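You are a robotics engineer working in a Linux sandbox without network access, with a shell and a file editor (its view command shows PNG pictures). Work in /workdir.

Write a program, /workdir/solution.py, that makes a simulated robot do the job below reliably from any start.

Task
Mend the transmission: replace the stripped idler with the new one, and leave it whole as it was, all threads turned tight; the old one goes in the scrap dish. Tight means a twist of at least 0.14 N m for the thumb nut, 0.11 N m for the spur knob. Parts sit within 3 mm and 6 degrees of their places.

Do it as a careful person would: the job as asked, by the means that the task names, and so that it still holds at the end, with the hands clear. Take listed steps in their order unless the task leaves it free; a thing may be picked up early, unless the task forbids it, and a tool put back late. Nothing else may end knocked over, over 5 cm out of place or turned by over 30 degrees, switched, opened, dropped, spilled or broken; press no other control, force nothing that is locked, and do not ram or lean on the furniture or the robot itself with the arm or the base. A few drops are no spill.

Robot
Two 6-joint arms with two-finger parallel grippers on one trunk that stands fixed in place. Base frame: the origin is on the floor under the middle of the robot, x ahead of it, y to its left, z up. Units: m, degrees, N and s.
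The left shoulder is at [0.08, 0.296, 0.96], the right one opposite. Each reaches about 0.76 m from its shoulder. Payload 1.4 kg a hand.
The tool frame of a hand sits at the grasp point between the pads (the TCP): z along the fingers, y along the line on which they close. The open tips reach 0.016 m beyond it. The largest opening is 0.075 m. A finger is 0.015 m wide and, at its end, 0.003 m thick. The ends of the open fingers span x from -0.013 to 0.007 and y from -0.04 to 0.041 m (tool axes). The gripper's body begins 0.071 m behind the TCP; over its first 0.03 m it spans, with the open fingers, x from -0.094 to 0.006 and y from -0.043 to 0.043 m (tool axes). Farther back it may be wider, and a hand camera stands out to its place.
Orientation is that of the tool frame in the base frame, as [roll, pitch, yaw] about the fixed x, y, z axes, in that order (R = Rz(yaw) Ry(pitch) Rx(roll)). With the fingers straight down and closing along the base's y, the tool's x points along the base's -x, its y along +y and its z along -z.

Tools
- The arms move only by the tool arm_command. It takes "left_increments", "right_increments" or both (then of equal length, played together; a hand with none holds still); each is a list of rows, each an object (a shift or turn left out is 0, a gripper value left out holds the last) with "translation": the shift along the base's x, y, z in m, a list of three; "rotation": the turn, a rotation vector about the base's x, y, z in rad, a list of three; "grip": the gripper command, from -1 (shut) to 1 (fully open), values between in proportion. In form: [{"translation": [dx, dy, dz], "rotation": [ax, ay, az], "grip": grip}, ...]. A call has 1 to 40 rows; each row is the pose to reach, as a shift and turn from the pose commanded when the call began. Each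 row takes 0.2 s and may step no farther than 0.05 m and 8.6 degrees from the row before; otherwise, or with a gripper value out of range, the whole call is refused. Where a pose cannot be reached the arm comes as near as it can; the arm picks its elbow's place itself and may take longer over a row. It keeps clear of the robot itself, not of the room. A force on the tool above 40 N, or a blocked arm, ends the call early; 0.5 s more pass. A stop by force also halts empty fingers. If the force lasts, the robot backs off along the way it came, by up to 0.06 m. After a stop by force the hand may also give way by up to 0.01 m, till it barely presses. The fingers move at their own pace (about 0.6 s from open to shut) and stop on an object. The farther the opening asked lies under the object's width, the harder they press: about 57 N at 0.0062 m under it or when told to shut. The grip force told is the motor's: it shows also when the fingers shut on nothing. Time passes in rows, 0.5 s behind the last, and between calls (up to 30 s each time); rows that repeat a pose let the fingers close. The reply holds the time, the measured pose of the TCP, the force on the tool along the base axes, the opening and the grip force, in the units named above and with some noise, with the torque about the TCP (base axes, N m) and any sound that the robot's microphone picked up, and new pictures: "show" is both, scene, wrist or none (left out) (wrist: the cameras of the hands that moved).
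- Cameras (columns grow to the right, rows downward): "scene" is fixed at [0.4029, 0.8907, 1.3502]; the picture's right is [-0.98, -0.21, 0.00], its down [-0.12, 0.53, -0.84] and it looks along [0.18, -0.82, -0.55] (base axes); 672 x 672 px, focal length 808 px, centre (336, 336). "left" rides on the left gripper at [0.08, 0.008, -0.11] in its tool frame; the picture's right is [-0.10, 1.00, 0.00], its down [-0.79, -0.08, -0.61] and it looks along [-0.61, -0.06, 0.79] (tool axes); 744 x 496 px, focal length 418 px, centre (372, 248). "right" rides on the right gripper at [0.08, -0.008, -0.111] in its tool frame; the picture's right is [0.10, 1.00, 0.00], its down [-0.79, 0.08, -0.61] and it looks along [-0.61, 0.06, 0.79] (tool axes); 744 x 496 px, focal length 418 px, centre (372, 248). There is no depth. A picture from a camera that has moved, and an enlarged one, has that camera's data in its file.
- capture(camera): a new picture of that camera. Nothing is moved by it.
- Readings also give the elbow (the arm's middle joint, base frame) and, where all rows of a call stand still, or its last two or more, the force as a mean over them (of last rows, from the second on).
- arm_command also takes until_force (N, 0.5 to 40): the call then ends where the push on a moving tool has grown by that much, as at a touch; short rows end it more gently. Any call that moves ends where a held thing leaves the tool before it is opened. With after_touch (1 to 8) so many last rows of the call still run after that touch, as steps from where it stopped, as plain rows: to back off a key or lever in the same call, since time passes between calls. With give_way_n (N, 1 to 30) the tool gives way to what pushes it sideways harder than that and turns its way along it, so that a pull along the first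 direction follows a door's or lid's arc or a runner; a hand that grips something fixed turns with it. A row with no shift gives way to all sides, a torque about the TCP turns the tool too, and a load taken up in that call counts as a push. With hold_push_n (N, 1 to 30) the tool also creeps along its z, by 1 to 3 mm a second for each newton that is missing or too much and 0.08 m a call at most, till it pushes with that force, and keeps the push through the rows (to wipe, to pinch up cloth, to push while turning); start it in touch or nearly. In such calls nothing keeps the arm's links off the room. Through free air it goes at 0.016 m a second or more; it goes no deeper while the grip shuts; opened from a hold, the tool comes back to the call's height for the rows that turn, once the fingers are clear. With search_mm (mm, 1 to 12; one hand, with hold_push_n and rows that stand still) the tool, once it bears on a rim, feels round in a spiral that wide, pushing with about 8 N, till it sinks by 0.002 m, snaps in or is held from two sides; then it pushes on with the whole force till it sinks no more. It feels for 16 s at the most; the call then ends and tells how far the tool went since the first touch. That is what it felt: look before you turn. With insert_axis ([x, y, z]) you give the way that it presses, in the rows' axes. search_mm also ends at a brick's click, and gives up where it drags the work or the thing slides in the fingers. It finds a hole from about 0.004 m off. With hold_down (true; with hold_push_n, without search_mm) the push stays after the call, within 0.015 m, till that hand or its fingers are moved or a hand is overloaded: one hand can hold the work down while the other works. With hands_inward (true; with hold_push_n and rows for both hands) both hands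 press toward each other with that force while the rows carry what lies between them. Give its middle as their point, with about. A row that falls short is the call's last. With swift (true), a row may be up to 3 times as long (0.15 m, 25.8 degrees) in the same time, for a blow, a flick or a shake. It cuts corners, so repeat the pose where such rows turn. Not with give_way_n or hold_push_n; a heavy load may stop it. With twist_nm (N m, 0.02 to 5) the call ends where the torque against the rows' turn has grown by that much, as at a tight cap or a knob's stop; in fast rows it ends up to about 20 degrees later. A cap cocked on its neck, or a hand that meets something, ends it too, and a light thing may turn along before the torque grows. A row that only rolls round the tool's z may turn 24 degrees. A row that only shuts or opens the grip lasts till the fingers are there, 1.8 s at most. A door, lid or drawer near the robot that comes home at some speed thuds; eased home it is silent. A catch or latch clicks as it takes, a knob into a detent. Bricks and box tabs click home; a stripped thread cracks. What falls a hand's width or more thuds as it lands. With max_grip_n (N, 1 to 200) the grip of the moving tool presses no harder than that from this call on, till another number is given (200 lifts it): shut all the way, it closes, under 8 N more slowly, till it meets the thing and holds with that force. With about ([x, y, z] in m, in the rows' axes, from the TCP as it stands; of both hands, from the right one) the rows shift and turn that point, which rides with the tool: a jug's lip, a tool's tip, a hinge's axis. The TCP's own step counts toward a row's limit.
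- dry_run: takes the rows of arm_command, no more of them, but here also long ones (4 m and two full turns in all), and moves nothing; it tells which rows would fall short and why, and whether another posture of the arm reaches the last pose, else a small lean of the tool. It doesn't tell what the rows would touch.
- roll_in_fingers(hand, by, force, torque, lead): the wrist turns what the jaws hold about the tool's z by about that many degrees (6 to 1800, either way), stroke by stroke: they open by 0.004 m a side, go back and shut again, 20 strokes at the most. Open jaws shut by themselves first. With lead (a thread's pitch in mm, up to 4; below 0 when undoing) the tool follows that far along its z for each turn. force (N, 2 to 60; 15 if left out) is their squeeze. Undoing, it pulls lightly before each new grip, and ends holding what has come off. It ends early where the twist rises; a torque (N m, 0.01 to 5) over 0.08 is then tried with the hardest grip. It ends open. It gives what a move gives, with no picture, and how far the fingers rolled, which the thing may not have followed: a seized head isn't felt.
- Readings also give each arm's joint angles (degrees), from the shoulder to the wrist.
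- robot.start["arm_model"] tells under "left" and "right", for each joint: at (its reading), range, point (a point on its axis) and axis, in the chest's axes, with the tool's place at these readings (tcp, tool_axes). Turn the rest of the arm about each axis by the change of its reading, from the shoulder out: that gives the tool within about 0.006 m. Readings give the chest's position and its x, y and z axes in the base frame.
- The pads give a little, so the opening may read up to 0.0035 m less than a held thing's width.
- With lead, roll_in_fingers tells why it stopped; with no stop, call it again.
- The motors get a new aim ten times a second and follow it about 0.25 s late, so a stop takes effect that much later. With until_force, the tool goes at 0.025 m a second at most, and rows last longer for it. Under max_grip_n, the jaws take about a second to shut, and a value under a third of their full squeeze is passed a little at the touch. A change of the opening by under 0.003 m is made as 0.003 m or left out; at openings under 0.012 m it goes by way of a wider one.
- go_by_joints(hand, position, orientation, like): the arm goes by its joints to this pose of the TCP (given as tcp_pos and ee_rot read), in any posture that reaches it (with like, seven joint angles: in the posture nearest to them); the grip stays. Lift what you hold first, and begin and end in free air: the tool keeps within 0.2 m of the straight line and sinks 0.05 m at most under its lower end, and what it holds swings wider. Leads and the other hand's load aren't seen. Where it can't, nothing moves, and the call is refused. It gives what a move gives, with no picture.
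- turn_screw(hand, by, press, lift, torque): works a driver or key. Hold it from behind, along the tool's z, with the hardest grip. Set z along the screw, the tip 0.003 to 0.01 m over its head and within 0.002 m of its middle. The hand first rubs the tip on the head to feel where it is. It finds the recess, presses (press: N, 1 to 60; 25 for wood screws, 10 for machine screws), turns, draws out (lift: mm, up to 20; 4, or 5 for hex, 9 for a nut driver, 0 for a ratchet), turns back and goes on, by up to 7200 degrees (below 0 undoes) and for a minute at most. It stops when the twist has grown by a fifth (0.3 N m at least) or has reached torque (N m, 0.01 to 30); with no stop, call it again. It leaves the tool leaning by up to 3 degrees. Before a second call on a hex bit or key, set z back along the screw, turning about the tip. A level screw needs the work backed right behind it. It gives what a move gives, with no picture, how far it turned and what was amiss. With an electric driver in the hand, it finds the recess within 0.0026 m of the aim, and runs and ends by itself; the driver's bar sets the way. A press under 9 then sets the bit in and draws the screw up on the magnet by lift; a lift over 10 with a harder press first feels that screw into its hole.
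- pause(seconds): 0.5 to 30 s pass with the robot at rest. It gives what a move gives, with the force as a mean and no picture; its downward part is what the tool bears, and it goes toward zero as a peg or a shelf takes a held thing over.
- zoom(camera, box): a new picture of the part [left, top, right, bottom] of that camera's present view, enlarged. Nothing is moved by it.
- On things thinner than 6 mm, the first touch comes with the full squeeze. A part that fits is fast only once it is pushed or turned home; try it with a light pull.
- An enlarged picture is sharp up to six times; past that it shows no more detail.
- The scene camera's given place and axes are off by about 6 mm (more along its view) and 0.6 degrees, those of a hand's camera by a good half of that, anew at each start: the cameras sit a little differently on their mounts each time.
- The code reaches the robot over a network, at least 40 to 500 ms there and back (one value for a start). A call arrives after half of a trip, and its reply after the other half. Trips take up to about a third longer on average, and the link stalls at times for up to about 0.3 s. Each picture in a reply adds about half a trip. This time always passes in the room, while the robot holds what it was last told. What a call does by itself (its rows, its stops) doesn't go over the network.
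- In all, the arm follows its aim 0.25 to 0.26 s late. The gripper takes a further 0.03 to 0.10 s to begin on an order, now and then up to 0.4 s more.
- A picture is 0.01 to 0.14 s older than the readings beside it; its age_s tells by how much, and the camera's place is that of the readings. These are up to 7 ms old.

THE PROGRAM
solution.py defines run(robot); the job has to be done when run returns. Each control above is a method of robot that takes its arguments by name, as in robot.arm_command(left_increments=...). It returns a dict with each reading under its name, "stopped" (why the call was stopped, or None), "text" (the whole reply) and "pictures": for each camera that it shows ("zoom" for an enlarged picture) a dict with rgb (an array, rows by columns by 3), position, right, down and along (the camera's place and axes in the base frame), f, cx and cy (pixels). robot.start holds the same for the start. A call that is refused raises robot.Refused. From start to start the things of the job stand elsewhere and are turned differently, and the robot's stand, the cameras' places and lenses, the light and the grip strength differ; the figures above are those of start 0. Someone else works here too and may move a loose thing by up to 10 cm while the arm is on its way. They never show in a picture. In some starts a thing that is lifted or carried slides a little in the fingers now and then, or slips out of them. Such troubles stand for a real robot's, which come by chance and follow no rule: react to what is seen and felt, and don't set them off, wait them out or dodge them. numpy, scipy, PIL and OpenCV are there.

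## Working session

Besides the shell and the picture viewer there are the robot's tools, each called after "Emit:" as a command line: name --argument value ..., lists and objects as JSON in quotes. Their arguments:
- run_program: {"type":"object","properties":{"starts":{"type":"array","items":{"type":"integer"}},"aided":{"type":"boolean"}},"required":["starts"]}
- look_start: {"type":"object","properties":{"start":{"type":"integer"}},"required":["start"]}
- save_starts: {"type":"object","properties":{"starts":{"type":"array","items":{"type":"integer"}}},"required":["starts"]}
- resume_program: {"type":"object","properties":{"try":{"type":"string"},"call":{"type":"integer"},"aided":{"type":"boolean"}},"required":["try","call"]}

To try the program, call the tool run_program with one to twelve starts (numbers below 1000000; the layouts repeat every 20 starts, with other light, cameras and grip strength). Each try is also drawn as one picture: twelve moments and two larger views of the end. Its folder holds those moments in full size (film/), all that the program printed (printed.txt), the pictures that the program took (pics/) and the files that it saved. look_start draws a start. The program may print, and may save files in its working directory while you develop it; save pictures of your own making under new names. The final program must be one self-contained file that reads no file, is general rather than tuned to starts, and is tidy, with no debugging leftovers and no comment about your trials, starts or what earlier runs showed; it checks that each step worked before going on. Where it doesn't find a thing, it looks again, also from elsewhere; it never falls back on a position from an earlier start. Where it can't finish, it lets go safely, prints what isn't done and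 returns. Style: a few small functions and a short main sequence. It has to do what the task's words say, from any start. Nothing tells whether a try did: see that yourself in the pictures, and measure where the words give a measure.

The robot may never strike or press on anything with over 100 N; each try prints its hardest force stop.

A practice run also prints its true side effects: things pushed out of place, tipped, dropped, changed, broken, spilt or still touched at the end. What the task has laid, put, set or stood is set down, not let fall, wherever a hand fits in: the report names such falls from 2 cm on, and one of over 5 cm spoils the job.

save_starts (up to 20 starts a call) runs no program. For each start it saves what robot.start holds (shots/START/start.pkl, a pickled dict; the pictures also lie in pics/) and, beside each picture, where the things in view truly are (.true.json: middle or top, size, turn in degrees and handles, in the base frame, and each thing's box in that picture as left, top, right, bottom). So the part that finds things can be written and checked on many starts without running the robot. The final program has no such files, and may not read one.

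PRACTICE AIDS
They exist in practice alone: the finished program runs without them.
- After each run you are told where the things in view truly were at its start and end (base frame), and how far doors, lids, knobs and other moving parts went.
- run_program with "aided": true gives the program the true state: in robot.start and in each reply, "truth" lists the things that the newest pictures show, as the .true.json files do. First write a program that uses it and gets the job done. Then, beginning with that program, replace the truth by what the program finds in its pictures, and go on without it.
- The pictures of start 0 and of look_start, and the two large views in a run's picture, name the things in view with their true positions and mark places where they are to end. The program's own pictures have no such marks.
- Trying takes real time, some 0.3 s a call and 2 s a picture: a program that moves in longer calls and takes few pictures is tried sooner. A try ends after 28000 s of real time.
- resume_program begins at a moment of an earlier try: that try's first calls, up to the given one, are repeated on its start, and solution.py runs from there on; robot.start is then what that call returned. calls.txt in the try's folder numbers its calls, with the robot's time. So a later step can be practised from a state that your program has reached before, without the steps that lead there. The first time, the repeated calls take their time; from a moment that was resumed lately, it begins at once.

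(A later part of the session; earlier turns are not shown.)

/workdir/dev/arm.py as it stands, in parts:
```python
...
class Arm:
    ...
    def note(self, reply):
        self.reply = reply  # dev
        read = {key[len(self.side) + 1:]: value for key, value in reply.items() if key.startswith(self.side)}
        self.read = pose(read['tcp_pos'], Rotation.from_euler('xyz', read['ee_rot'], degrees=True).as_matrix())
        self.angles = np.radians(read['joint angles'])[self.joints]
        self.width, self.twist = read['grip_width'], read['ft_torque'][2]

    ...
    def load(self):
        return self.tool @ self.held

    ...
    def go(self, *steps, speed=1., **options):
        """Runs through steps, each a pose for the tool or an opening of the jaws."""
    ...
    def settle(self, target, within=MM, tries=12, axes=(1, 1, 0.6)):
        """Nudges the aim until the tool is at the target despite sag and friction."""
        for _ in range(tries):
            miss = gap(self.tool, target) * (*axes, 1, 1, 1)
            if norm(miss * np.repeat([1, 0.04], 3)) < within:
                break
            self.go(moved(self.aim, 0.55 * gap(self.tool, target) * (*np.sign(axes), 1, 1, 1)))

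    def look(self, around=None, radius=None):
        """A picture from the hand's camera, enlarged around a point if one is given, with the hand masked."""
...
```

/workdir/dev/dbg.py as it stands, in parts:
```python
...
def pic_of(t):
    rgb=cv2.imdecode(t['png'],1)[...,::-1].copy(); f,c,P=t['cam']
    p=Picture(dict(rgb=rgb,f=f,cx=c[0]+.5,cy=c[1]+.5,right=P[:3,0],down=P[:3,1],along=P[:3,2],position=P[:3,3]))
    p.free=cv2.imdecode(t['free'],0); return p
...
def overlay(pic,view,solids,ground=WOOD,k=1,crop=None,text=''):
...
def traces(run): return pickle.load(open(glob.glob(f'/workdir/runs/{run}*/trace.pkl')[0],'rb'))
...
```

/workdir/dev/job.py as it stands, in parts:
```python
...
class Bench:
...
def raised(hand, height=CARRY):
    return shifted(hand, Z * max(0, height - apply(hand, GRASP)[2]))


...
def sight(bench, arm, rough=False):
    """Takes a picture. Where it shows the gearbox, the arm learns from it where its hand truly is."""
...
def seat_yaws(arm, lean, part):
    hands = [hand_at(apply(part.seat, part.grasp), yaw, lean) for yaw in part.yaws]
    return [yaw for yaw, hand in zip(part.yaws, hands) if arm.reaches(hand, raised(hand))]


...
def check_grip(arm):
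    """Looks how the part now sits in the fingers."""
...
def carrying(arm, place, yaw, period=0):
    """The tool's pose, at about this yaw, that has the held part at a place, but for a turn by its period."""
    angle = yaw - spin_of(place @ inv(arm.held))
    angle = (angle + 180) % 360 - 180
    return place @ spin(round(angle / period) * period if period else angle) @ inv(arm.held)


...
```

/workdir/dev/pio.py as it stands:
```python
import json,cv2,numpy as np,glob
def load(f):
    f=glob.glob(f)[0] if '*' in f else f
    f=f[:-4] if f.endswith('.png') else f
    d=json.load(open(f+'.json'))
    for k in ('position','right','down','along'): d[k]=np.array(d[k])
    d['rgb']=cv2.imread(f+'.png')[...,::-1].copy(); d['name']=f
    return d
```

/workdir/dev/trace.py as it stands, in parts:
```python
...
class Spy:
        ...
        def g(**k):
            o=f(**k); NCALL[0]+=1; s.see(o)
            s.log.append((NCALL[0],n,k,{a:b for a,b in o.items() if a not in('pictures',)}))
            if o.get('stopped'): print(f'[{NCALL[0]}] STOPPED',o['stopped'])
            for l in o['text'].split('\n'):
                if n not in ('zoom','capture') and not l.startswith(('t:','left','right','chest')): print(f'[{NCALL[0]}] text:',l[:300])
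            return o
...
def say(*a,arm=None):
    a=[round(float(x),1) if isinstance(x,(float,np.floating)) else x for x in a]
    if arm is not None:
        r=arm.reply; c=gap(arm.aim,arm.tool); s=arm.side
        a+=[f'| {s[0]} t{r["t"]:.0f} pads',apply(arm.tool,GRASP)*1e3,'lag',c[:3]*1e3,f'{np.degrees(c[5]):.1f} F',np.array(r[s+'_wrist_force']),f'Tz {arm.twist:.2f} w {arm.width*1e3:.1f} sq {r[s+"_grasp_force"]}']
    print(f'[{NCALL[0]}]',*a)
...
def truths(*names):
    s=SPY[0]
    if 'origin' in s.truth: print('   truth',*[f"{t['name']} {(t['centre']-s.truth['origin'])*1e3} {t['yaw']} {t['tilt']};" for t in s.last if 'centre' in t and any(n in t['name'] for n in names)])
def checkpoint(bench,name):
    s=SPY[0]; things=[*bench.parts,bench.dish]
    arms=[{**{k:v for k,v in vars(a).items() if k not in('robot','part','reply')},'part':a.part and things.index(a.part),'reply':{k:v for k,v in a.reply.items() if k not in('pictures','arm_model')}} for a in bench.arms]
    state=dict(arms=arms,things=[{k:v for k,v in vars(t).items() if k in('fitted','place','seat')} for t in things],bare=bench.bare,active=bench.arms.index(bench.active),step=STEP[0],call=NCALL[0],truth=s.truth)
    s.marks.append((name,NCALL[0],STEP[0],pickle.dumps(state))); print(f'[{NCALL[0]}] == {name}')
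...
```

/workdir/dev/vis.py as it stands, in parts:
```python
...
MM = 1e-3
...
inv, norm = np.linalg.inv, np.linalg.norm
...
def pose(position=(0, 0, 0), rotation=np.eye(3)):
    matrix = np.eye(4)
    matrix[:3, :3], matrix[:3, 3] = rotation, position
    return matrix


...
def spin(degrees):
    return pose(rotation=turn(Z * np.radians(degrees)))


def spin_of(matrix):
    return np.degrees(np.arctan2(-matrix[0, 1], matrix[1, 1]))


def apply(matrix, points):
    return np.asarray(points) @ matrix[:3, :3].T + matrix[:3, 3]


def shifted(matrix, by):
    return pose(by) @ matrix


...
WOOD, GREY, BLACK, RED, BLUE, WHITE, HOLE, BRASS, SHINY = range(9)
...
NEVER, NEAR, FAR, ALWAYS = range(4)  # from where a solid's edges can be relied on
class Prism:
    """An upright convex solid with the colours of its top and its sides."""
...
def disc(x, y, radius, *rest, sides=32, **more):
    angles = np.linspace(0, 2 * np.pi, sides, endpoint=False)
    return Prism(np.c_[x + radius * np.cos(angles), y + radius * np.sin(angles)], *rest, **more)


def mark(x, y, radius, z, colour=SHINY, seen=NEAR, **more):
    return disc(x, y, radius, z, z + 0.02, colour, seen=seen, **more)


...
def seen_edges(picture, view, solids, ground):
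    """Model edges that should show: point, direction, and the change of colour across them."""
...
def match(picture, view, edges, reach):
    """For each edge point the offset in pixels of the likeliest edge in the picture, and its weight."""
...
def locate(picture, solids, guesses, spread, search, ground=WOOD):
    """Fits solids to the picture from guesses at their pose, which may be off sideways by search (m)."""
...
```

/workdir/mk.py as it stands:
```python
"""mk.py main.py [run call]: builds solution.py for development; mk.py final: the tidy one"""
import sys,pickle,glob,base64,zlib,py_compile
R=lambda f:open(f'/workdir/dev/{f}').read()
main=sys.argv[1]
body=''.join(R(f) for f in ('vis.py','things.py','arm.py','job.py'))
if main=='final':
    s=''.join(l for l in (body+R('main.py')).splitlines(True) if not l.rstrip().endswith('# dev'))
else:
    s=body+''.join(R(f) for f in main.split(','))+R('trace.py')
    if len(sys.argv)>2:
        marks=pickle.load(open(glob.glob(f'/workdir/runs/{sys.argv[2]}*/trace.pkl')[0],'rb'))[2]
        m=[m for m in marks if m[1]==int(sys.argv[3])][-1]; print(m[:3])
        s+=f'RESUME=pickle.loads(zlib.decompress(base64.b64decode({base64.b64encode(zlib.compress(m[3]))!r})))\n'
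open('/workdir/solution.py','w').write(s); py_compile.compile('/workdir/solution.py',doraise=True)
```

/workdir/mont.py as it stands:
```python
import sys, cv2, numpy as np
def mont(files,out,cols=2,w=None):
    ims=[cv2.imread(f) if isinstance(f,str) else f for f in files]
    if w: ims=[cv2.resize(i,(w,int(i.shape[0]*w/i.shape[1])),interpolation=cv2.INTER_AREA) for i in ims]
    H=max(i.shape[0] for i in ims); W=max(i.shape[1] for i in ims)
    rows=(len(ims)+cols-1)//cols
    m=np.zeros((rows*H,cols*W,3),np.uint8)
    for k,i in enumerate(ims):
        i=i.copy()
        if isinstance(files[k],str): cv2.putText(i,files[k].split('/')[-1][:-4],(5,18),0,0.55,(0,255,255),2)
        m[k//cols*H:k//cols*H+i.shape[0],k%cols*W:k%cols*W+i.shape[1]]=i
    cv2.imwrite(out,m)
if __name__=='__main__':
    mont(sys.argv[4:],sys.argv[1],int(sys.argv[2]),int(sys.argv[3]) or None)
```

Emit:
resume_program --try "010_start2" --call 418 --aided true

```text
start 2: the program ran to its end; ended at 793 s after 70 calls; force stops 0; side effects: idler gear is still touched; picture: runs/013_start2/film.png
truly, at the start (base frame, m): idler middle [0.333, -0.038, 0.749], turned -23.0 degrees; transmission cover middle [0.51, 0.102, 0.775], turned -90.0 degrees; spur gear middle [0.51, 0.132, 0.796], turned -90.0 degrees; thumb nut middle [0.51, 0.172, 0.793], turned -90.0 degrees; thumb nut middle [0.51, 0.032, 0.793], turned -90.0 degrees; spur knob middle [0.51, 0.132, 0.81], turned -90.0 degrees; gear scrap top [0.525, -0.21, 0.744], turned -91.0 degrees; scrap dish middle [0.525, -0.21, 0.752], turned -91.0 degrees
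truly, at the end (base frame, m): top gear middle [0.51, 0.132, 0.78], turned -90.0 degrees; output gear middle [0.51, 0.073, 0.771], turned -90.0 degrees; idler middle [0.329, -0.032, 0.764], turned -23.0 degrees; transmission cover middle [0.483, 0.314, 0.75], turned 0.0 degrees; spur gear middle [0.412, 0.095, 0.747], turned -45.0 degrees; thumb nut middle [0.361, 0.135, 0.747], turned -120.0 degrees; spur knob middle [0.404, 0.152, 0.747], turned -146.0 degrees; stripped idler middle [0.534, -0.208, 0.753], turned -60.0 degrees; gear scrap top [0.525, -0.21, 0.744], turned -91.0 degrees; scrap dish middle [0.525, -0.21, 0.752], turned -91.0 degrees
[421] #0 n20 f418 share 0.97 d [-20.6   1.5  11.1] [-2.4 -2.3  4.3]
[423] #1 n20 f418 share 0.98 d [ 2.6 -3.7 -1.3] [ 0.1  0.  -0.1]
[425] #2 n20 f418 share 0.97 d [-1.1  0.1  0.3] [ 0.1 -0.1  0.3]
[425] == a
[427] #3 n20 f418 share 0.97 d [-5.7 -1.8 -4.3] [-0.   0.2  0. ]
[427] #4 n1 f418 share 0.80 d [ 6.8  1.9 -1.2] [-0.   1.8 -0.6]
[427] found scrap dish [  16.9 -312.7    0. ] -0.6 err [ 1.9 -0.7  0.5] yaw -91.0 tilt 0
[428] take off stripped idler 20 [-90, -80]
[430] #5 n20 f418 share 0.94 d [ 0.   0.7 -1.1] [ 0.2 -0.3 -0.1]
[440] grip stripped idler | l t735 pads [-1.2  5.7 40.6] lag [ 2.5 -1.1  4.1] 0.2 F [-1.3  1.2  1.5] Tz 0.00 w 13.9 sq 50.7
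[443] #6 n5 f1790 share 0.95 d [ 0.4 -0.2  0.1] [0.2 0.8 0.1]
[443] in hand stripped idler [ 0.2 -0.2  0.1  0.2  0.8  0.1] err [-1.1  2.9  1.8] yaw -16.0 tilt 1
[447] down stripped idler [-164.2  110.2    1.8] | l t745 pads [-163.4  110.1   20.2] lag [ 3.1 -1.5  9.4] 0.1 F [-4.2  0.2 12.1] Tz 0.02 w 13.9 sq 51.2
[452] #7 n5 f1494 share 0.25 d [-4.8  1.4 -3.5] [-0.  0. -0.]
[454] #8 n15 f418 share 0.98 d [3.2 7.2 7.9] [ 0.9 -0.2 -0.1]
[454] #9 n5 f418 share 0.12 d [-1.1 -0.7 -0.8] [ 0. -0.  0.]
[454] #10 n5 f418 share 0.33 d [4.4 3.8 4.6] [-0.1  0.1  0. ]
[454] #11 n5 f418 share 0.76 d [3.9 4.3 5.8] [-0.1  0.1 -0. ]
[454] #12 n5 f418 share 0.32 d [3.3 5.4 6.6] [-0.1  0.1 -0. ]
[454] #13 n5 f418 share 0.35 d [0.3 4.7 5.5] [-0.  0.  0.]
[454] found stripped idler [-160.8  105.6    0. ] -0.0 err [ 0.2 -1.4  0.5] yaw -15.0 tilt 0
[456] #14 n5 f1504 share 0.91 d [3.3 1.7 1. ] [-0.3  0.3  0. ]
[456] seen stripped idler [ 3.2  1.7  1.  -0.3  0.3  0. ] err [3.4 0.3 1.6] yaw -15.0 tilt 0
[465] grip stripped idler | r t767 pads [-156.8  108.7   20.5] lag [ 1.6  4.8 11.6] -0.1 F [-1.2 -2.6  1.7] Tz 0.00 w 13.9 sq 50.8
[466] == holding stripped idler
[468] #15 n5 f1720 share 0.93 d [0.4 0.3 0.5] [0.4 0.9 0.1]
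[468] in hand stripped idler [0.2 0.4 0.5 0.4 0.9 0.1] err [-3.9 -2.8 -5.8] yaw -60.0 tilt 1
[472] down stripped idler [  19.4 -310.8   -0.9] | r t775 pads [  20.4 -311.    18. ] lag [-0.5  1.3  3.2] 0.1 F [ 4.3  1.3 -1.9] Tz 0.04 w 13.9 sq 50.6
[474] == b
[477] #16 n5 f1573 share 0.76 d [-1.1  1.1  0.2] [-0.2 -0.1  0. ]
[477] seen new idler [-1.   1.   0.2 -0.2 -0.1  0. ] err [0.5 0.5 0.7] yaw -23.0 tilt 0
[487] grip new idler | l t792 pads [-174.5 -141.1   21. ] lag [ 5.2 -2.3  7.5] 0.2 F [0.5 0.5 2.4] Tz 0.02 w 13.7 sq 51.0
[488] == holding new idler
```

```bash
cd /workdir && cat > dev/x3.py <<'E'


def raw(arm, rows, **options):
    reply = arm.robot.arm_command(**{arm.side + '_increments': rows}, **options)
    arm.note(reply)
    arm.command, arm.aim = arm.read, arm.tool
    return reply


def run(robot):
    bench = Bench(robot)
    knob, spur, near, far, cover, old, new = bench.parts
    arm, part = bench.left, new
    yaw = seat_yaws(arm, arm.lean, part)[0]
    at = lambda z, y=0: carrying(arm, shifted(part.seat, np.array([0, y, z - part.seat[2, 3]])), yaw, part.period)
    arm.go(raised(arm.aim, 0.12), at(0.1), at(0.08))
    sight(bench, arm)
    check_grip(arm)
    arm.go(at(0.062, -0.003))
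    arm.settle(at(0.062, -0.003), 1.5 * MM)
    sight(bench, arm)
    arm.go(shifted(arm.aim, -0.018 * Z), speed=0.1)
    sight(bench, arm)
    check_grip(arm)
    arm.settle(at(0.043), 0.7 * MM)
    say('hover', arm.load[:3, 3] * 1e3, arm=arm)
    arm.look(apply(arm.load, 0.005 * Z), 0.03)
    truths('idler')
    checkpoint(bench, 'hover')
    raw(arm, [{}, {}, {}], hold_push_n=8, search_mm=4, insert_axis=[0, 0, -1])
    say('searched', arm.load[:3, 3] * 1e3, arm=arm)
    arm.look(apply(arm.load, 0.005 * Z), 0.03)
    truths('idler')
    checkpoint(bench, 'searched')
E
python3 mk.py x3.py 013_start2 488
```

```text
('holding new idler', 488, 0)
```

Emit:
resume_program --try "013_start2" --call 488 --aided true

```text
start 2: the program ran to its end; ended at 826 s after 21 calls; force stops 0; side effects: idler gear is still touched; picture: runs/014_start2/film.png
truly, at the start (base frame, m): idler middle [0.333, -0.038, 0.749], turned -23.0 degrees; transmission cover middle [0.51, 0.102, 0.775], turned -90.0 degrees; spur gear middle [0.51, 0.132, 0.796], turned -90.0 degrees; thumb nut middle [0.51, 0.172, 0.793], turned -90.0 degrees; thumb nut middle [0.51, 0.032, 0.793], turned -90.0 degrees; spur knob middle [0.51, 0.132, 0.81], turned -90.0 degrees; gear scrap top [0.525, -0.21, 0.744], turned -91.0 degrees; scrap dish middle [0.525, -0.21, 0.752], turned -91.0 degrees
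truly, at the end (base frame, m): top gear middle [0.51, 0.132, 0.78], turned -90.0 degrees; output gear middle [0.51, 0.073, 0.771], turned -90.0 degrees; idler middle [0.51, 0.109, 0.772], turned -83.0 degrees; transmission cover middle [0.483, 0.314, 0.75], turned 0.0 degrees; spur gear middle [0.412, 0.095, 0.747], turned -45.0 degrees; thumb nut middle [0.393, 0.197, 0.747], turned -150.0 degrees; thumb nut middle [0.361, 0.135, 0.747], turned -120.0 degrees; spur knob middle [0.404, 0.152, 0.747], turned -146.0 degrees; stripped idler middle [0.534, -0.208, 0.753], turned -60.0 degrees; gear scrap top [0.525, -0.21, 0.744], turned -91.0 degrees; leaflet middle [0.761, 0.156, 0.873], turned -94.0 degrees; scrap dish middle [0.525, -0.21, 0.752], turned -91.0 degrees
[490] #0 n15 f418 share 0.99 d [ 0.8  0.2 -0.1] [ 0.  -0.1  0.1]
[491] #1 n5 f1790 share 0.69 d [-0.2 -1.1  1.1] [-0.   0.1  0. ]
[491] in hand new idler [-0.2 -1.1  1.1 -0.   0.1  0. ] err [-0.3 -1.9 -1.7] yaw -83.0 tilt 0
[497] #2 n15 f418 share 0.99 d [-0.5 -0.2  0.5] [ 0.  -0.1 -0.1]
[499] #3 n15 f418 share 0.99 d [-1.  -0.7 -0.5] [-0.  -0.1 -0. ]
[500] #4 n5 f1805 share 0.73 d [ 0.  -0.2 -0.1] [-0.3 -0.1  0.1]
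[500] in hand new idler [ 0.  -0.3 -0.1 -0.3 -0.1  0.1] err [-0.1 -2.5 -1.4] yaw -83.0 tilt 0
[506] hover [-0.4  7.1 42.3] | l t807 pads [-0.2  5.8 62.1] lag [ 2.3  0.8 -0.7] 0.3 F [-9.   2.4  0.4] Tz -0.03 w 13.7 sq 51.5
   truth idler [-1.  9. 53.] -83.0 0; stripped idler [  24. -310.   13.] -60.0 0;
[507] == hover
[508] text: the left tool went since the first touch: [0.0, -0.0002, -0.0001]
[508] searched [ 0.1  4.4 20.2] | l t826 pads [ 0.1  3.3 40. ] lag [0. 0. 0.] -0.0 F [ 5.3 -0.7 10.3] Tz -0.14 w 13.7 sq 50.3
   truth idler [ 0.  7. 32.] -83.0 0; stripped idler [  24. -310.   13.] -60.0 0;
[509] == searched
```

```bash
cd /workdir && ls runs/014_start2/pics | tail -12; python3 dev/dbg.py 014_start2 1 4; cp /tmp/m1.png /tmp/a.png; python3 dev/dbg.py 013_start2 16 6; python3 - <<'E'
import cv2,glob,numpy as np
fs=sorted(glob.glob('/workdir/runs/014_start2/pics/*zoom*.png'))[-2:]
z=np.hstack([cv2.imread(f) for f in fs]); a=cv2.imread('/tmp/a.png'); b=cv2.imread('/tmp/m1.png')
w=min(z.shape[1],a.shape[1],b.shape[1]); cv2.imwrite('/tmp/m2.png',np.vstack([a[:,:w],b[:,:w],z[:,:w]]))
E
```

```text
547_zoom.json
547_zoom.png
553_left.json
553_left.png
555_left.json
555_left.png
556_zoom.json
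556_zoom.png
563_zoom.json
563_zoom.png
566_zoom.json
566_zoom.png
```

View /tmp/m2.png

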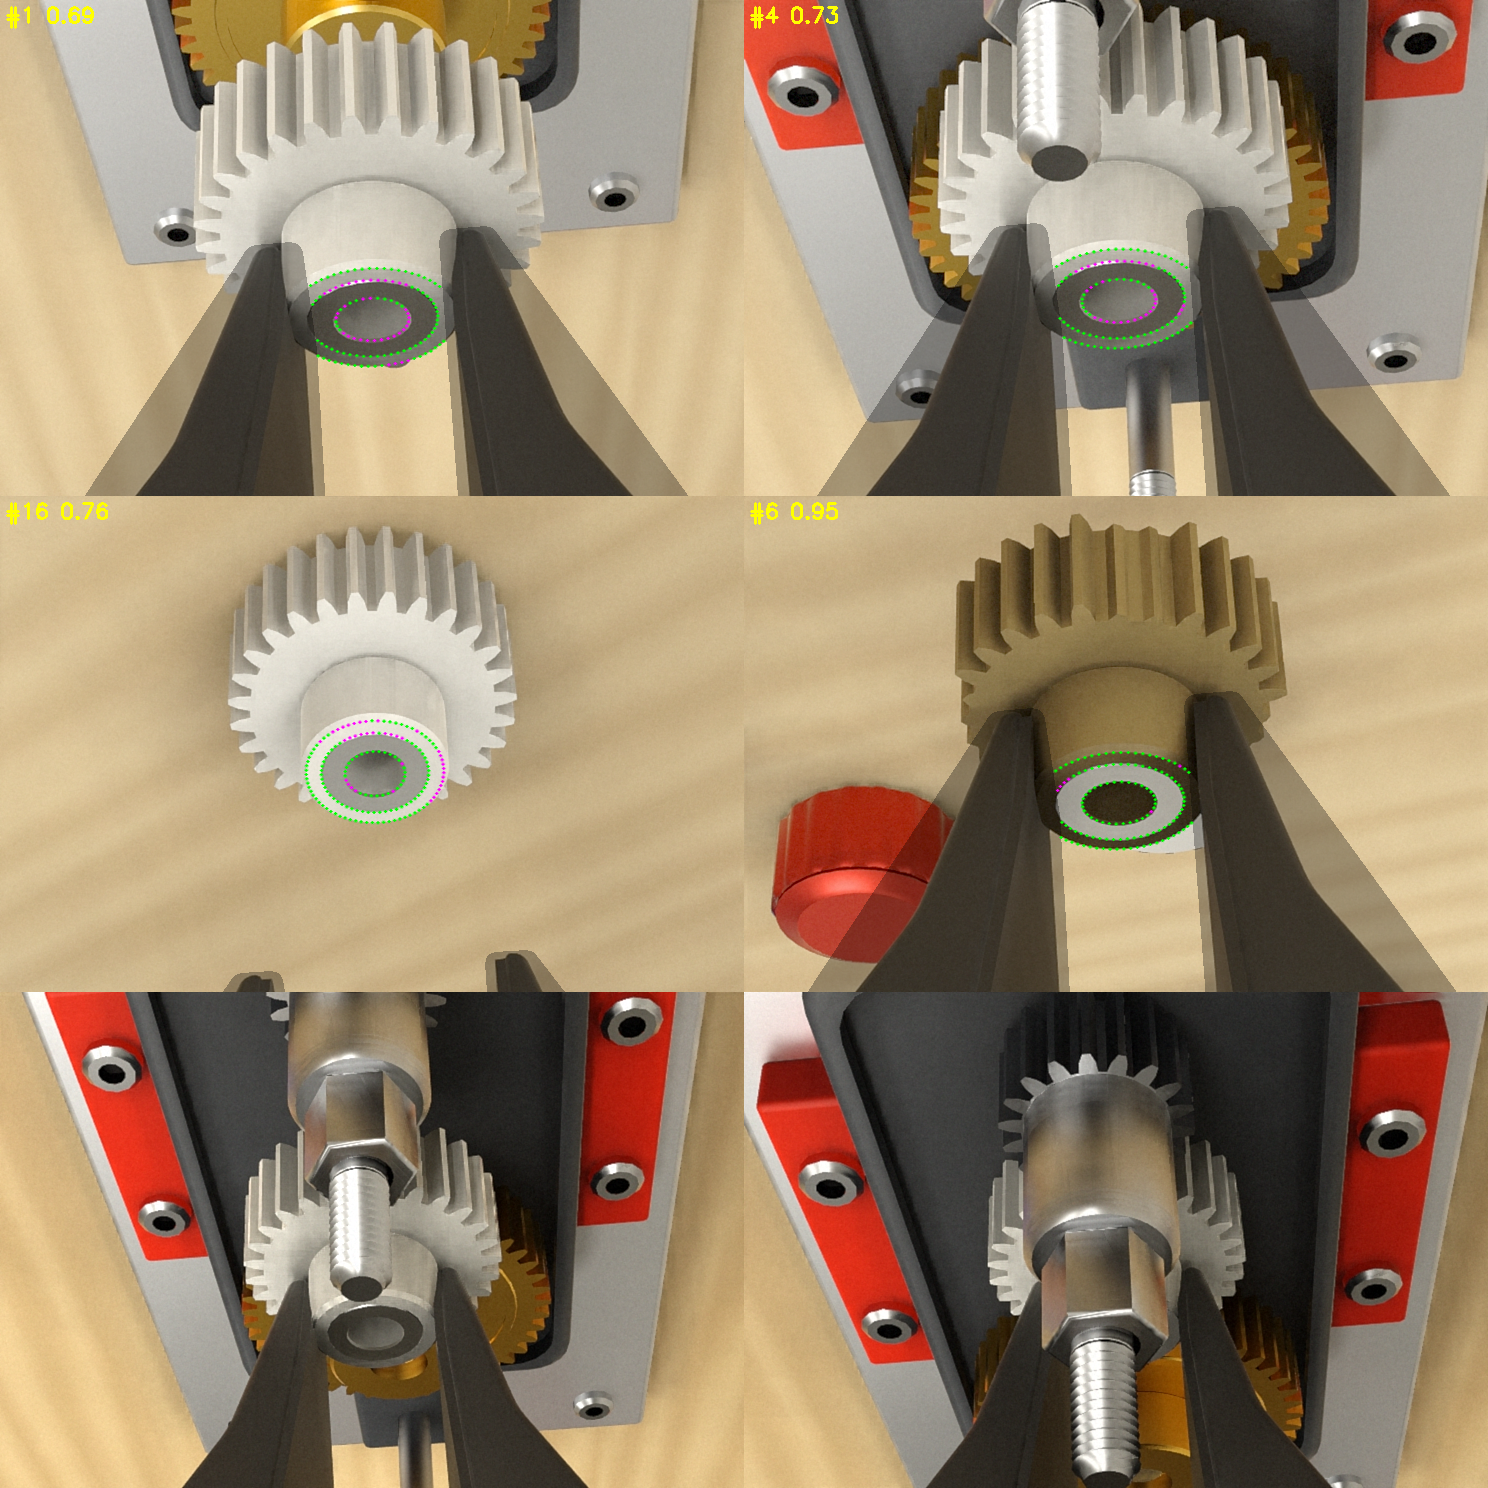

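```bash
cd /workdir && cat > dev/g4.py <<'E'
import sys,time; sys.path.insert(0,'/workdir/dev')
from dbg import *
def shape(colour,tip=15.,h=10.):
    tooth=np.array([(12.7,-1.0,0),(14,-.76,0),(tip,-.36,0),(tip,.36,0),(14,.76,0),(12.7,1.,0)])
    teeth=[Prism(apply(spin(k*360/28),tooth)[:,:2],0,h,colour,SHINY,NEAR) for k in range(28)]
    return [disc(0,0,12.8,0,h,colour,SHINY,seen=NEVER),disc(0,0,7.5,h,18.4,colour,seen=NEAR),mark(0,0,7.1,18.94),mark(0,0,5.54,18.97),mark(0,0,3.1,19)]+teeth
ims=[]
for run,i,c in (('014_start2',1,WHITE),('014_start2',4,WHITE),('013_start2',16,WHITE),('013_start2',6,BRASS),('013_start2',14,BRASS),('013_start2',15,BRASS)):
    t=traces(run)[0][i]; p=pic_of(t); S=shape(c); g=t['guesses'][0]; t0=time.time()
    place,share=locate(p,S,[g@spin(a) for a in np.arange(0,12.8,2.14)],t['spread'],t['search'],t['ground'])
    old=p.pose@t['view']
    print(run,i,share,'vs guess',(place-g)[:3,3]*1e3,'old fit vs guess',(old-g)[:3,3]*1e3,'tilt',np.degrees(place[:2,2]),time.time()-t0)
    ims.append(overlay(p,inv(p.pose)@place,S,t['ground'],k=2,crop=(170,0,570,400)))
mont(ims,'/tmp/m1.png',3,640)
E
python3 dev/g4.py
```

```text
014_start2 1 0.8676880222841226 vs guess [-0.08  1.02  2.54] old fit vs guess [-0.22 -1.13  1.08] tilt [-0.39 -0.44] 0.3955056667327881
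014_start2 4 0.7482517482517482 vs guess [0.15 2.25 1.56] old fit vs guess [ 0.05 -0.27 -0.11] tilt [-0.04 -0.08] 0.3708062171936035
013_start2 16 0.8767441860465116 vs guess [-2.84  2.1   2.26] old fit vs guess [-1.03  1.01  0.16] tilt [0.24 0.45] 0.44702982902526855
013_start2 6 0.6919831223628692 vs guess [ 0.48 -0.23  0.06] old fit vs guess [ 0.25 -0.21  0.09] tilt [0.08 0.32] 0.3665904998779297
013_start2 14 0.7488151658767772 vs guess [2.3  0.75 1.93] old fit vs guess [3.19 1.67 1.04] tilt [0.51 0.35] 0.4658641815185547
013_start2 15 0.6962025316455697 vs guess [-0.68  0.25  0.87] old fit vs guess [0.2  0.4  0.47] tilt [ 0.76 -0.18] 0.3779439926147461
```

View /tmp/m1.png

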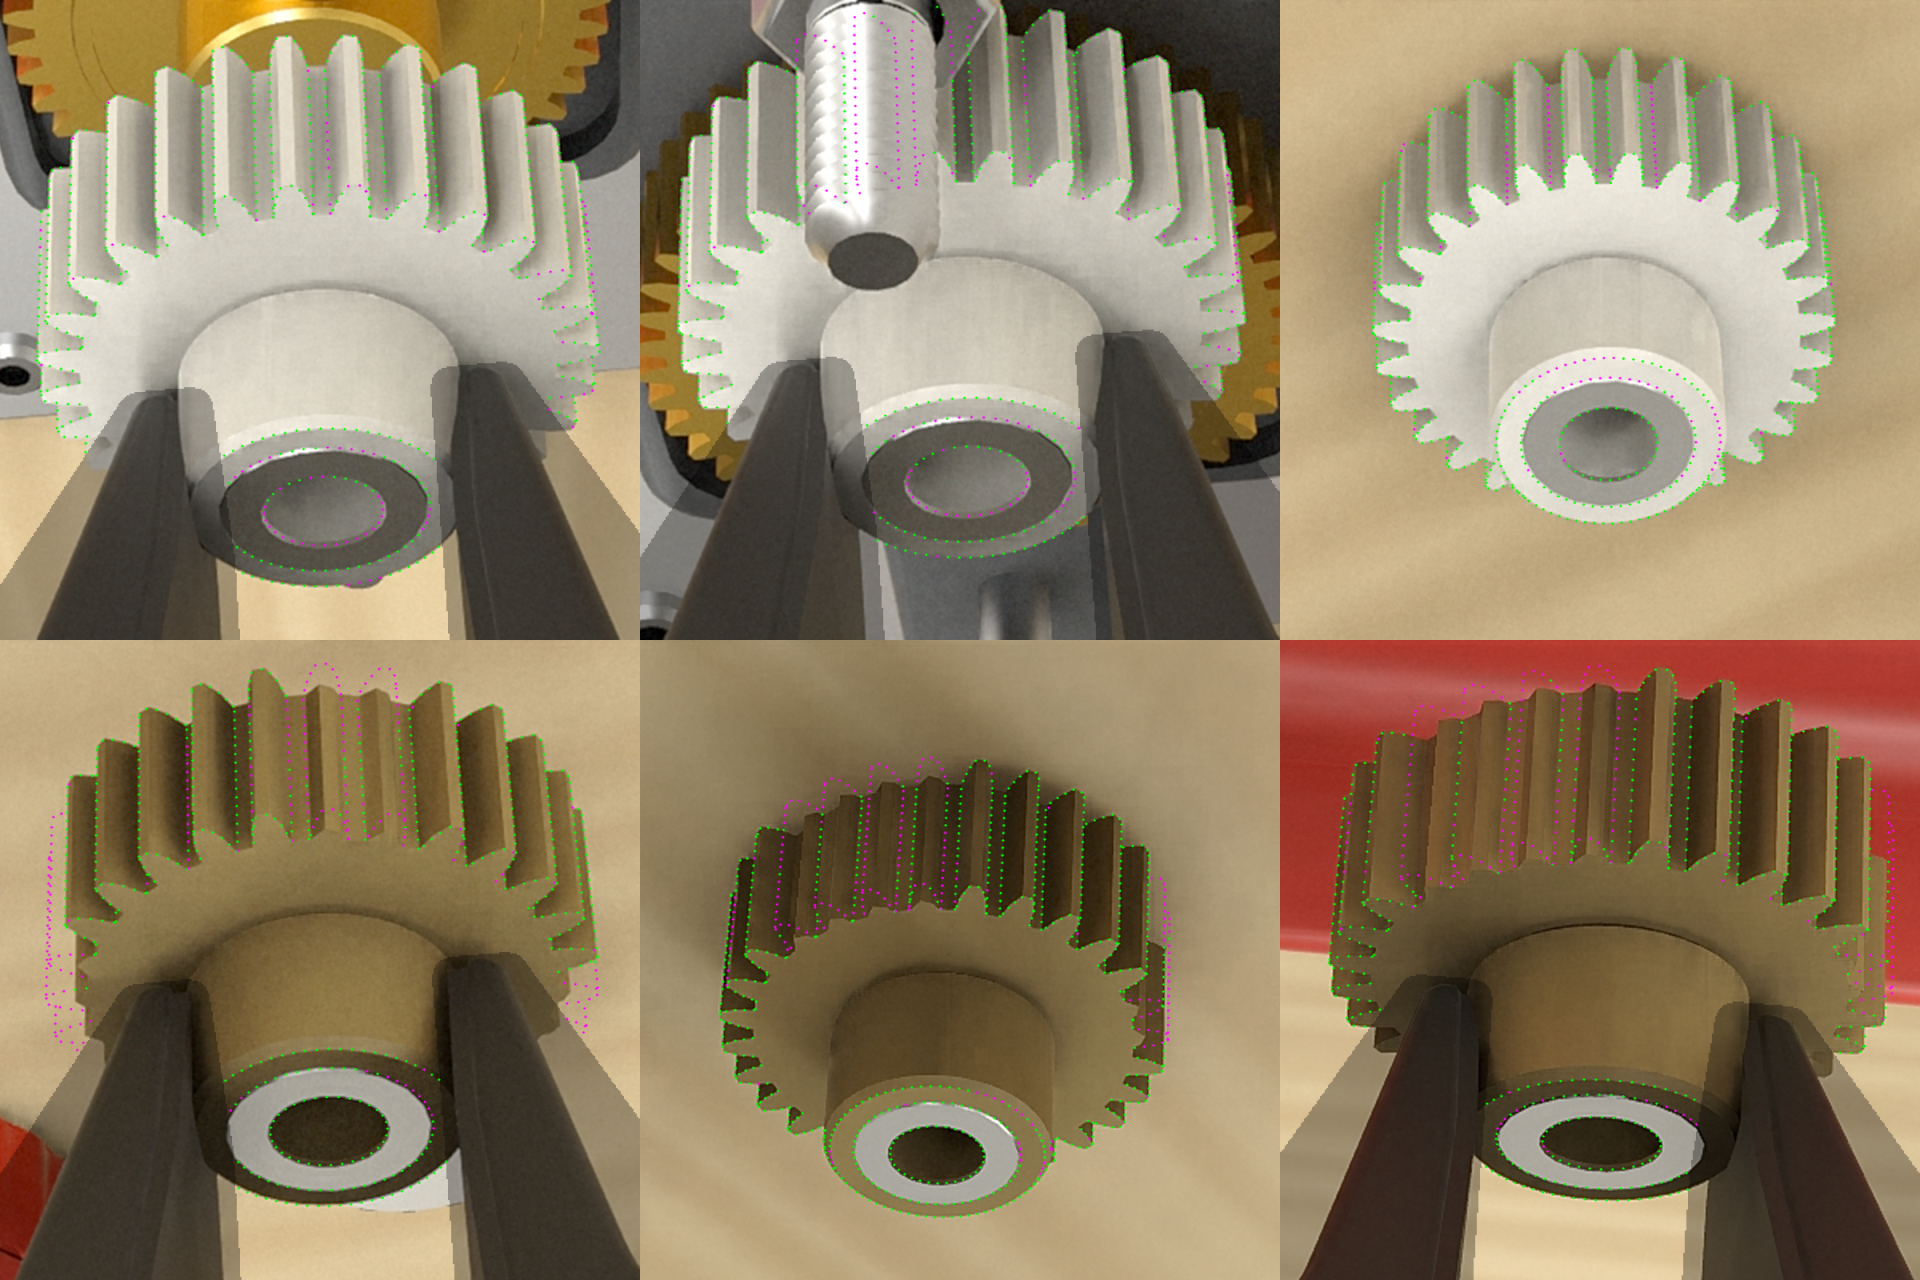

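```bash
cd /workdir && python3 dev/dbg.py 010_start2 16 17 20 21 24 25; cp /tmp/m1.png /tmp/m2.png; python3 dev/dbg.py 010_start2 32 33
```

```text
(no output)
```

View /tmp/m2.png

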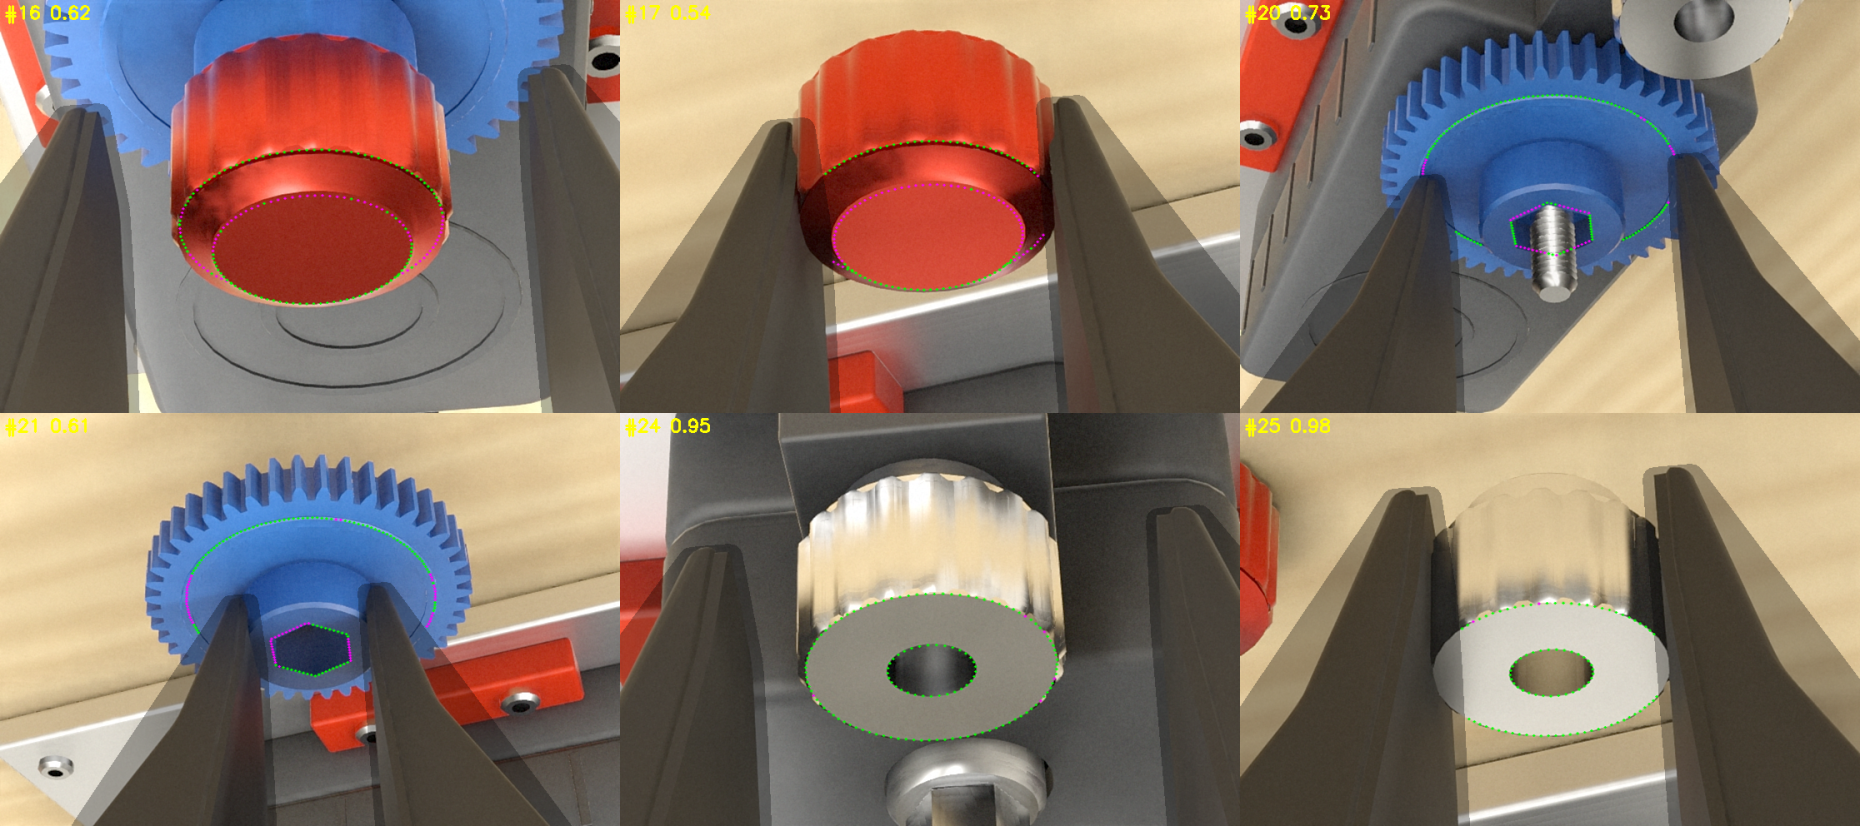

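View /tmp/m1.png

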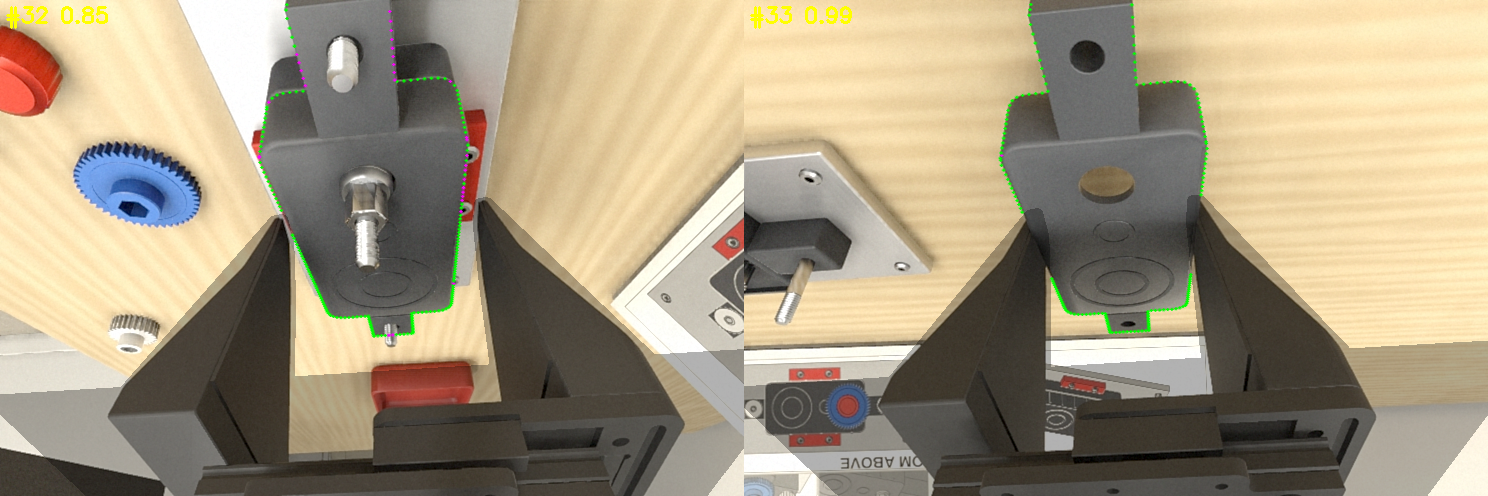

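```bash
cd /workdir && cat > dev/g5.py <<'E'
import sys,time; sys.path.insert(0,'/workdir/dev')
from dbg import *
from scipy.optimize import minimize
T=traces('010_start2')[0]
def gear(n,m,h,colour,w=1.):
    r=n*m/2
    tooth=np.array([(r-1.3*m,-1.05*m*w,0),(r,-.76*m*w,0),(r+m,-.36*m*w,0),(r+m,.36*m*w,0),(r,.76*m*w,0),(r-1.3*m,1.05*m*w,0)])
    return [disc(0,0,r-1.2*m,0,h,colour,SHINY,seen=NEVER)]+[Prism(apply(spin(k*360/n),tooth)[:,:2],0,h,colour,SHINY,NEAR) for k in range(n)]
ims=[]
for i in (20,21):
  t=T[i]; p=pic_of(t); g=p.pose@t['view']
  for n in (42,44,45,46,48):
    S=gear(n,46/(n+2),6,BLUE)+[disc(0,0,10,6,13.5,BLUE,seen=NEVER)]
    place,share=locate(p,S,[g@spin(a) for a in np.arange(0,360/n,1.3)],t['spread'],t['search'],t['ground'])
    print(i,n,round(share,2),(place-t['guesses'][0])[:3,3]*1e3,spin_of(place),spin_of(g))
    if n==44: ims.append(overlay(p,inv(p.pose)@place,S+[mark(0,0,9.5,13.97),mark(0,0,6.06,14,sides=6),mark(0,0,17.6,6)],t['ground'],k=2,crop=(150,20,600,400)))
mont(ims,'/tmp/m1.png',2,900)
E
python3 dev/g5.py
```

```text
20 42 0.53 [ 1.28 -1.29 -1.67] 7.590143061604388 0.01009677101351382
20 44 0.72 [-0.56  1.04  0.51] 2.834749444028596 0.01009677101351382
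20 45 0.85 [-1.1   2.55  2.45] 5.797484461878819 0.01009677101351382
20 46 0.62 [-2.11  3.11  3.55] 6.589541365485939 0.01009677101351382
20 48 0.41 [-0.85  1.48  1.23] 0.5193359138908484 0.01009677101351382
21 42 0.47 [-0.67  0.29  2.8 ] 47.77189018981428 45.04280024741846
21 44 0.76 [ 0.29 -0.21  0.82] 48.11248641020405 45.04280024741846
21 45 0.95 [-0.85  0.19  2.4 ] 50.583828620525004 45.04280024741846
21 46 0.76 [-2.    0.82  3.99] 45.74862472808926 45.04280024741846
21 48 0.53 [-0.49  0.17  2.86] 47.111504094179104 45.04280024741846
```

View /tmp/m1.png

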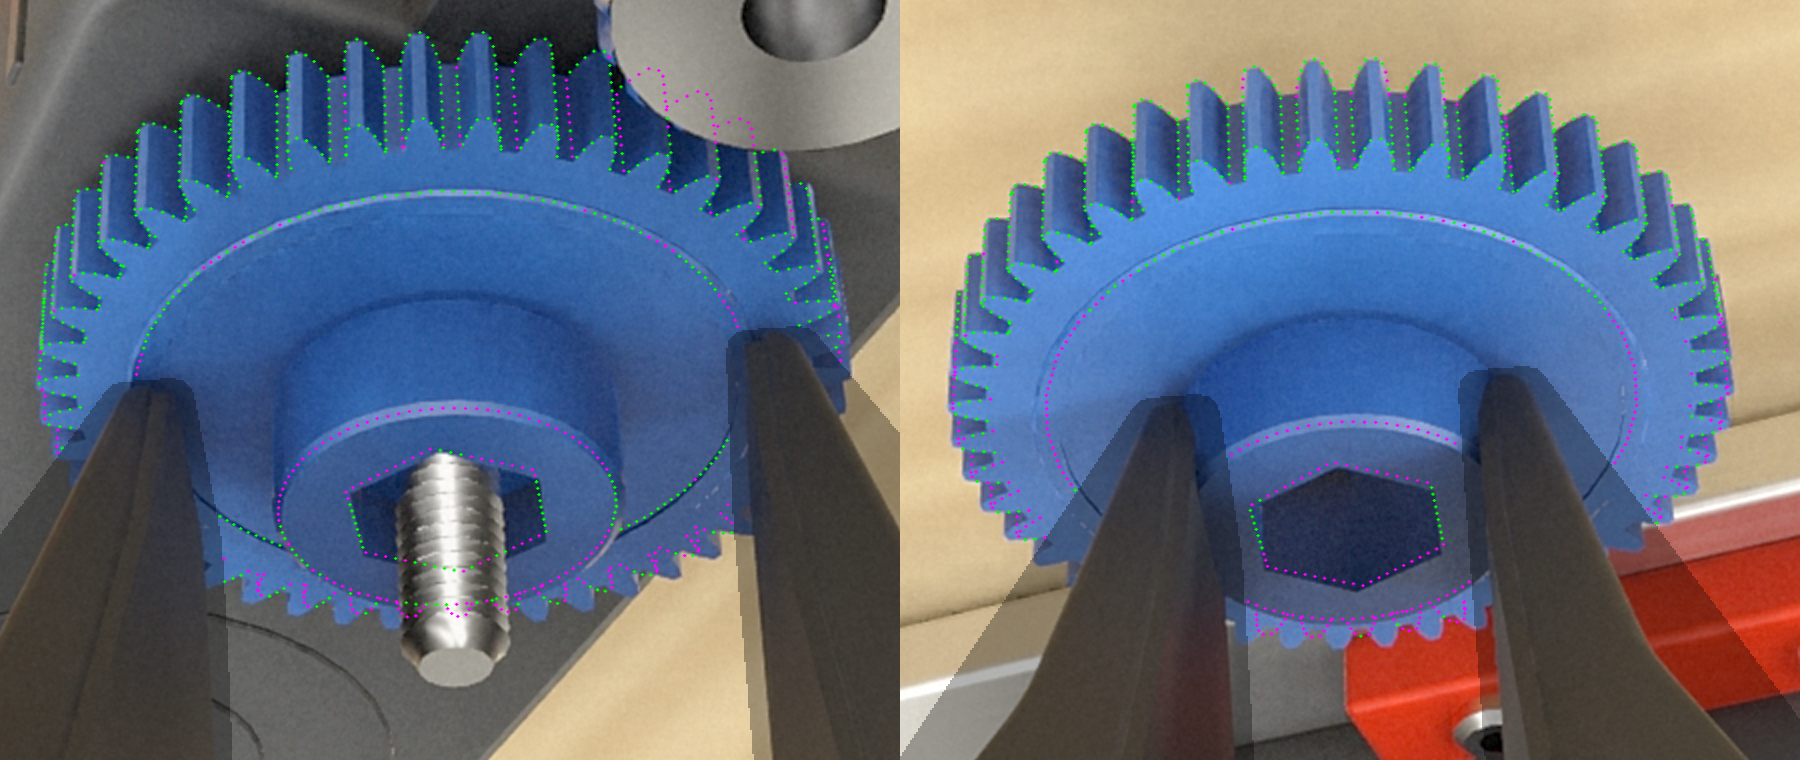

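```bash
cd /workdir && cat > dev/g6.py <<'E'
import sys,time; sys.path.insert(0,'/workdir/dev')
from dbg import *
from scipy.optimize import minimize
T=traces('010_start2')[0]
def gear(n,h,colour):
    r=n/2
    tooth=np.array([(r-1.3,-1.05,0),(r,-.76,0),(r+1,-.36,0),(r+1,.36,0),(r,.76,0),(r-1.3,1.05,0)])
    return [disc(0,0,r-1.2,0,h,colour,SHINY,seen=NEVER)]+[Prism(apply(spin(k*360/n),tooth)[:,:2],0,h,colour,SHINY,NEAR) for k in range(n)]
def score(p,view,S,reach=4):
    e=seen_edges(p,view,S,GREY); at,n,off,w=match(p,view,e,reach); return (w*np.exp(-(off/1.5)**2)).mean()
def scan(p,view,make,rs,zs):
    best=sorted(((score(p,view,make(r,z)),r,z) for r in rs for z in zs),reverse=True)[:4]
    print(np.array(best).round(2).tolist())
for i in (20,21):
    t=T[i]; p=pic_of(t); g=p.pose@t['view']
    S=gear(45,6,BLUE)+[disc(0,0,10,6,13.5,BLUE,seen=NEVER)]
    place,share=locate(p,S,[g@spin(a) for a in np.arange(0,8,1.3)],t['spread'],t['search'],t['ground'])
    print(i,share,(place-t['guesses'][0])[:3,3]*1e3)
    v=inv(p.pose)@place@spin(spin_of(g)-spin_of(place))
    scan(p,v,lambda r,z:[mark(0,0,r,z,sides=6)],np.arange(5.7,6.4,.05),np.arange(13.4,14.7,.1))
    scan(p,v,lambda r,z:[mark(0,0,r,z,sides=48)],np.arange(9.2,10.4,.1),np.arange(13.2,14.7,.1))
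print('knob')
for i in (16,17):
    t=T[i]; p=pic_of(t); g=t['guesses'][0]
    place,share=locate(p,[mark(0,0,8.4,14,sides=48)],[g],(2e-3,0.005),t['search'],t['ground'])
    print(i,share,(place-g)[:3,3]*1e3)
    v=inv(p.pose)@place
    scan(p,v,lambda r,z:[mark(0,0,r,z,sides=48)],np.arange(10.6,11.8,.1),np.arange(10.5,12.6,.1))
    scan(p,v,lambda r,z:[disc(0,0,r,z,9,RED,seen=NEAR,sides=48)],np.arange(11,12.2,.1),np.arange(-1,1.6,.2))
E
python3 dev/g6.py
```

```text
20 0.8498659517426274 [0.02 0.26 0.45]
[[0.83, 6.1, 14.0], [0.82, 6.05, 14.0], [0.82, 6.05, 13.9], [0.8, 6.1, 13.9]]
[[0.83, 9.4, 13.9], [0.83, 10.0, 13.4], [0.82, 10.0, 13.5], [0.77, 9.4, 14.0]]
21 0.9503916449086162 [ 1.54 -0.67  0.4 ]
[[0.95, 6.1, 14.0], [0.93, 6.05, 14.0], [0.91, 6.1, 13.9], [0.89, 6.15, 14.0]]
[[0.9, 9.4, 14.0], [0.88, 9.4, 13.9], [0.88, 10.1, 13.5], [0.87, 10.0, 13.5]]
knob
16 0.9655172413793104 [0.04 0.81 0.81]
[[0.79, 11.3, 12.5], [0.62, 11.4, 12.5], [0.61, 11.5, 12.3], [0.61, 11.5, 12.4]]
[[0.42, 11.8, 0.6], [0.38, 11.1, -0.0], [0.37, 11.2, -0.0], [0.36, 11.9, 0.8]]
17 0.7701149425287356 [-1.9   0.28  0.51]
[[0.81, 11.5, 12.3], [0.77, 11.5, 12.2], [0.71, 11.3, 12.5], [0.67, 11.3, 12.4]]
[[0.37, 11.6, 0.2], [0.36, 11.3, -0.0], [0.36, 11.4, -0.0], [0.35, 11.2, -0.2]]
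```

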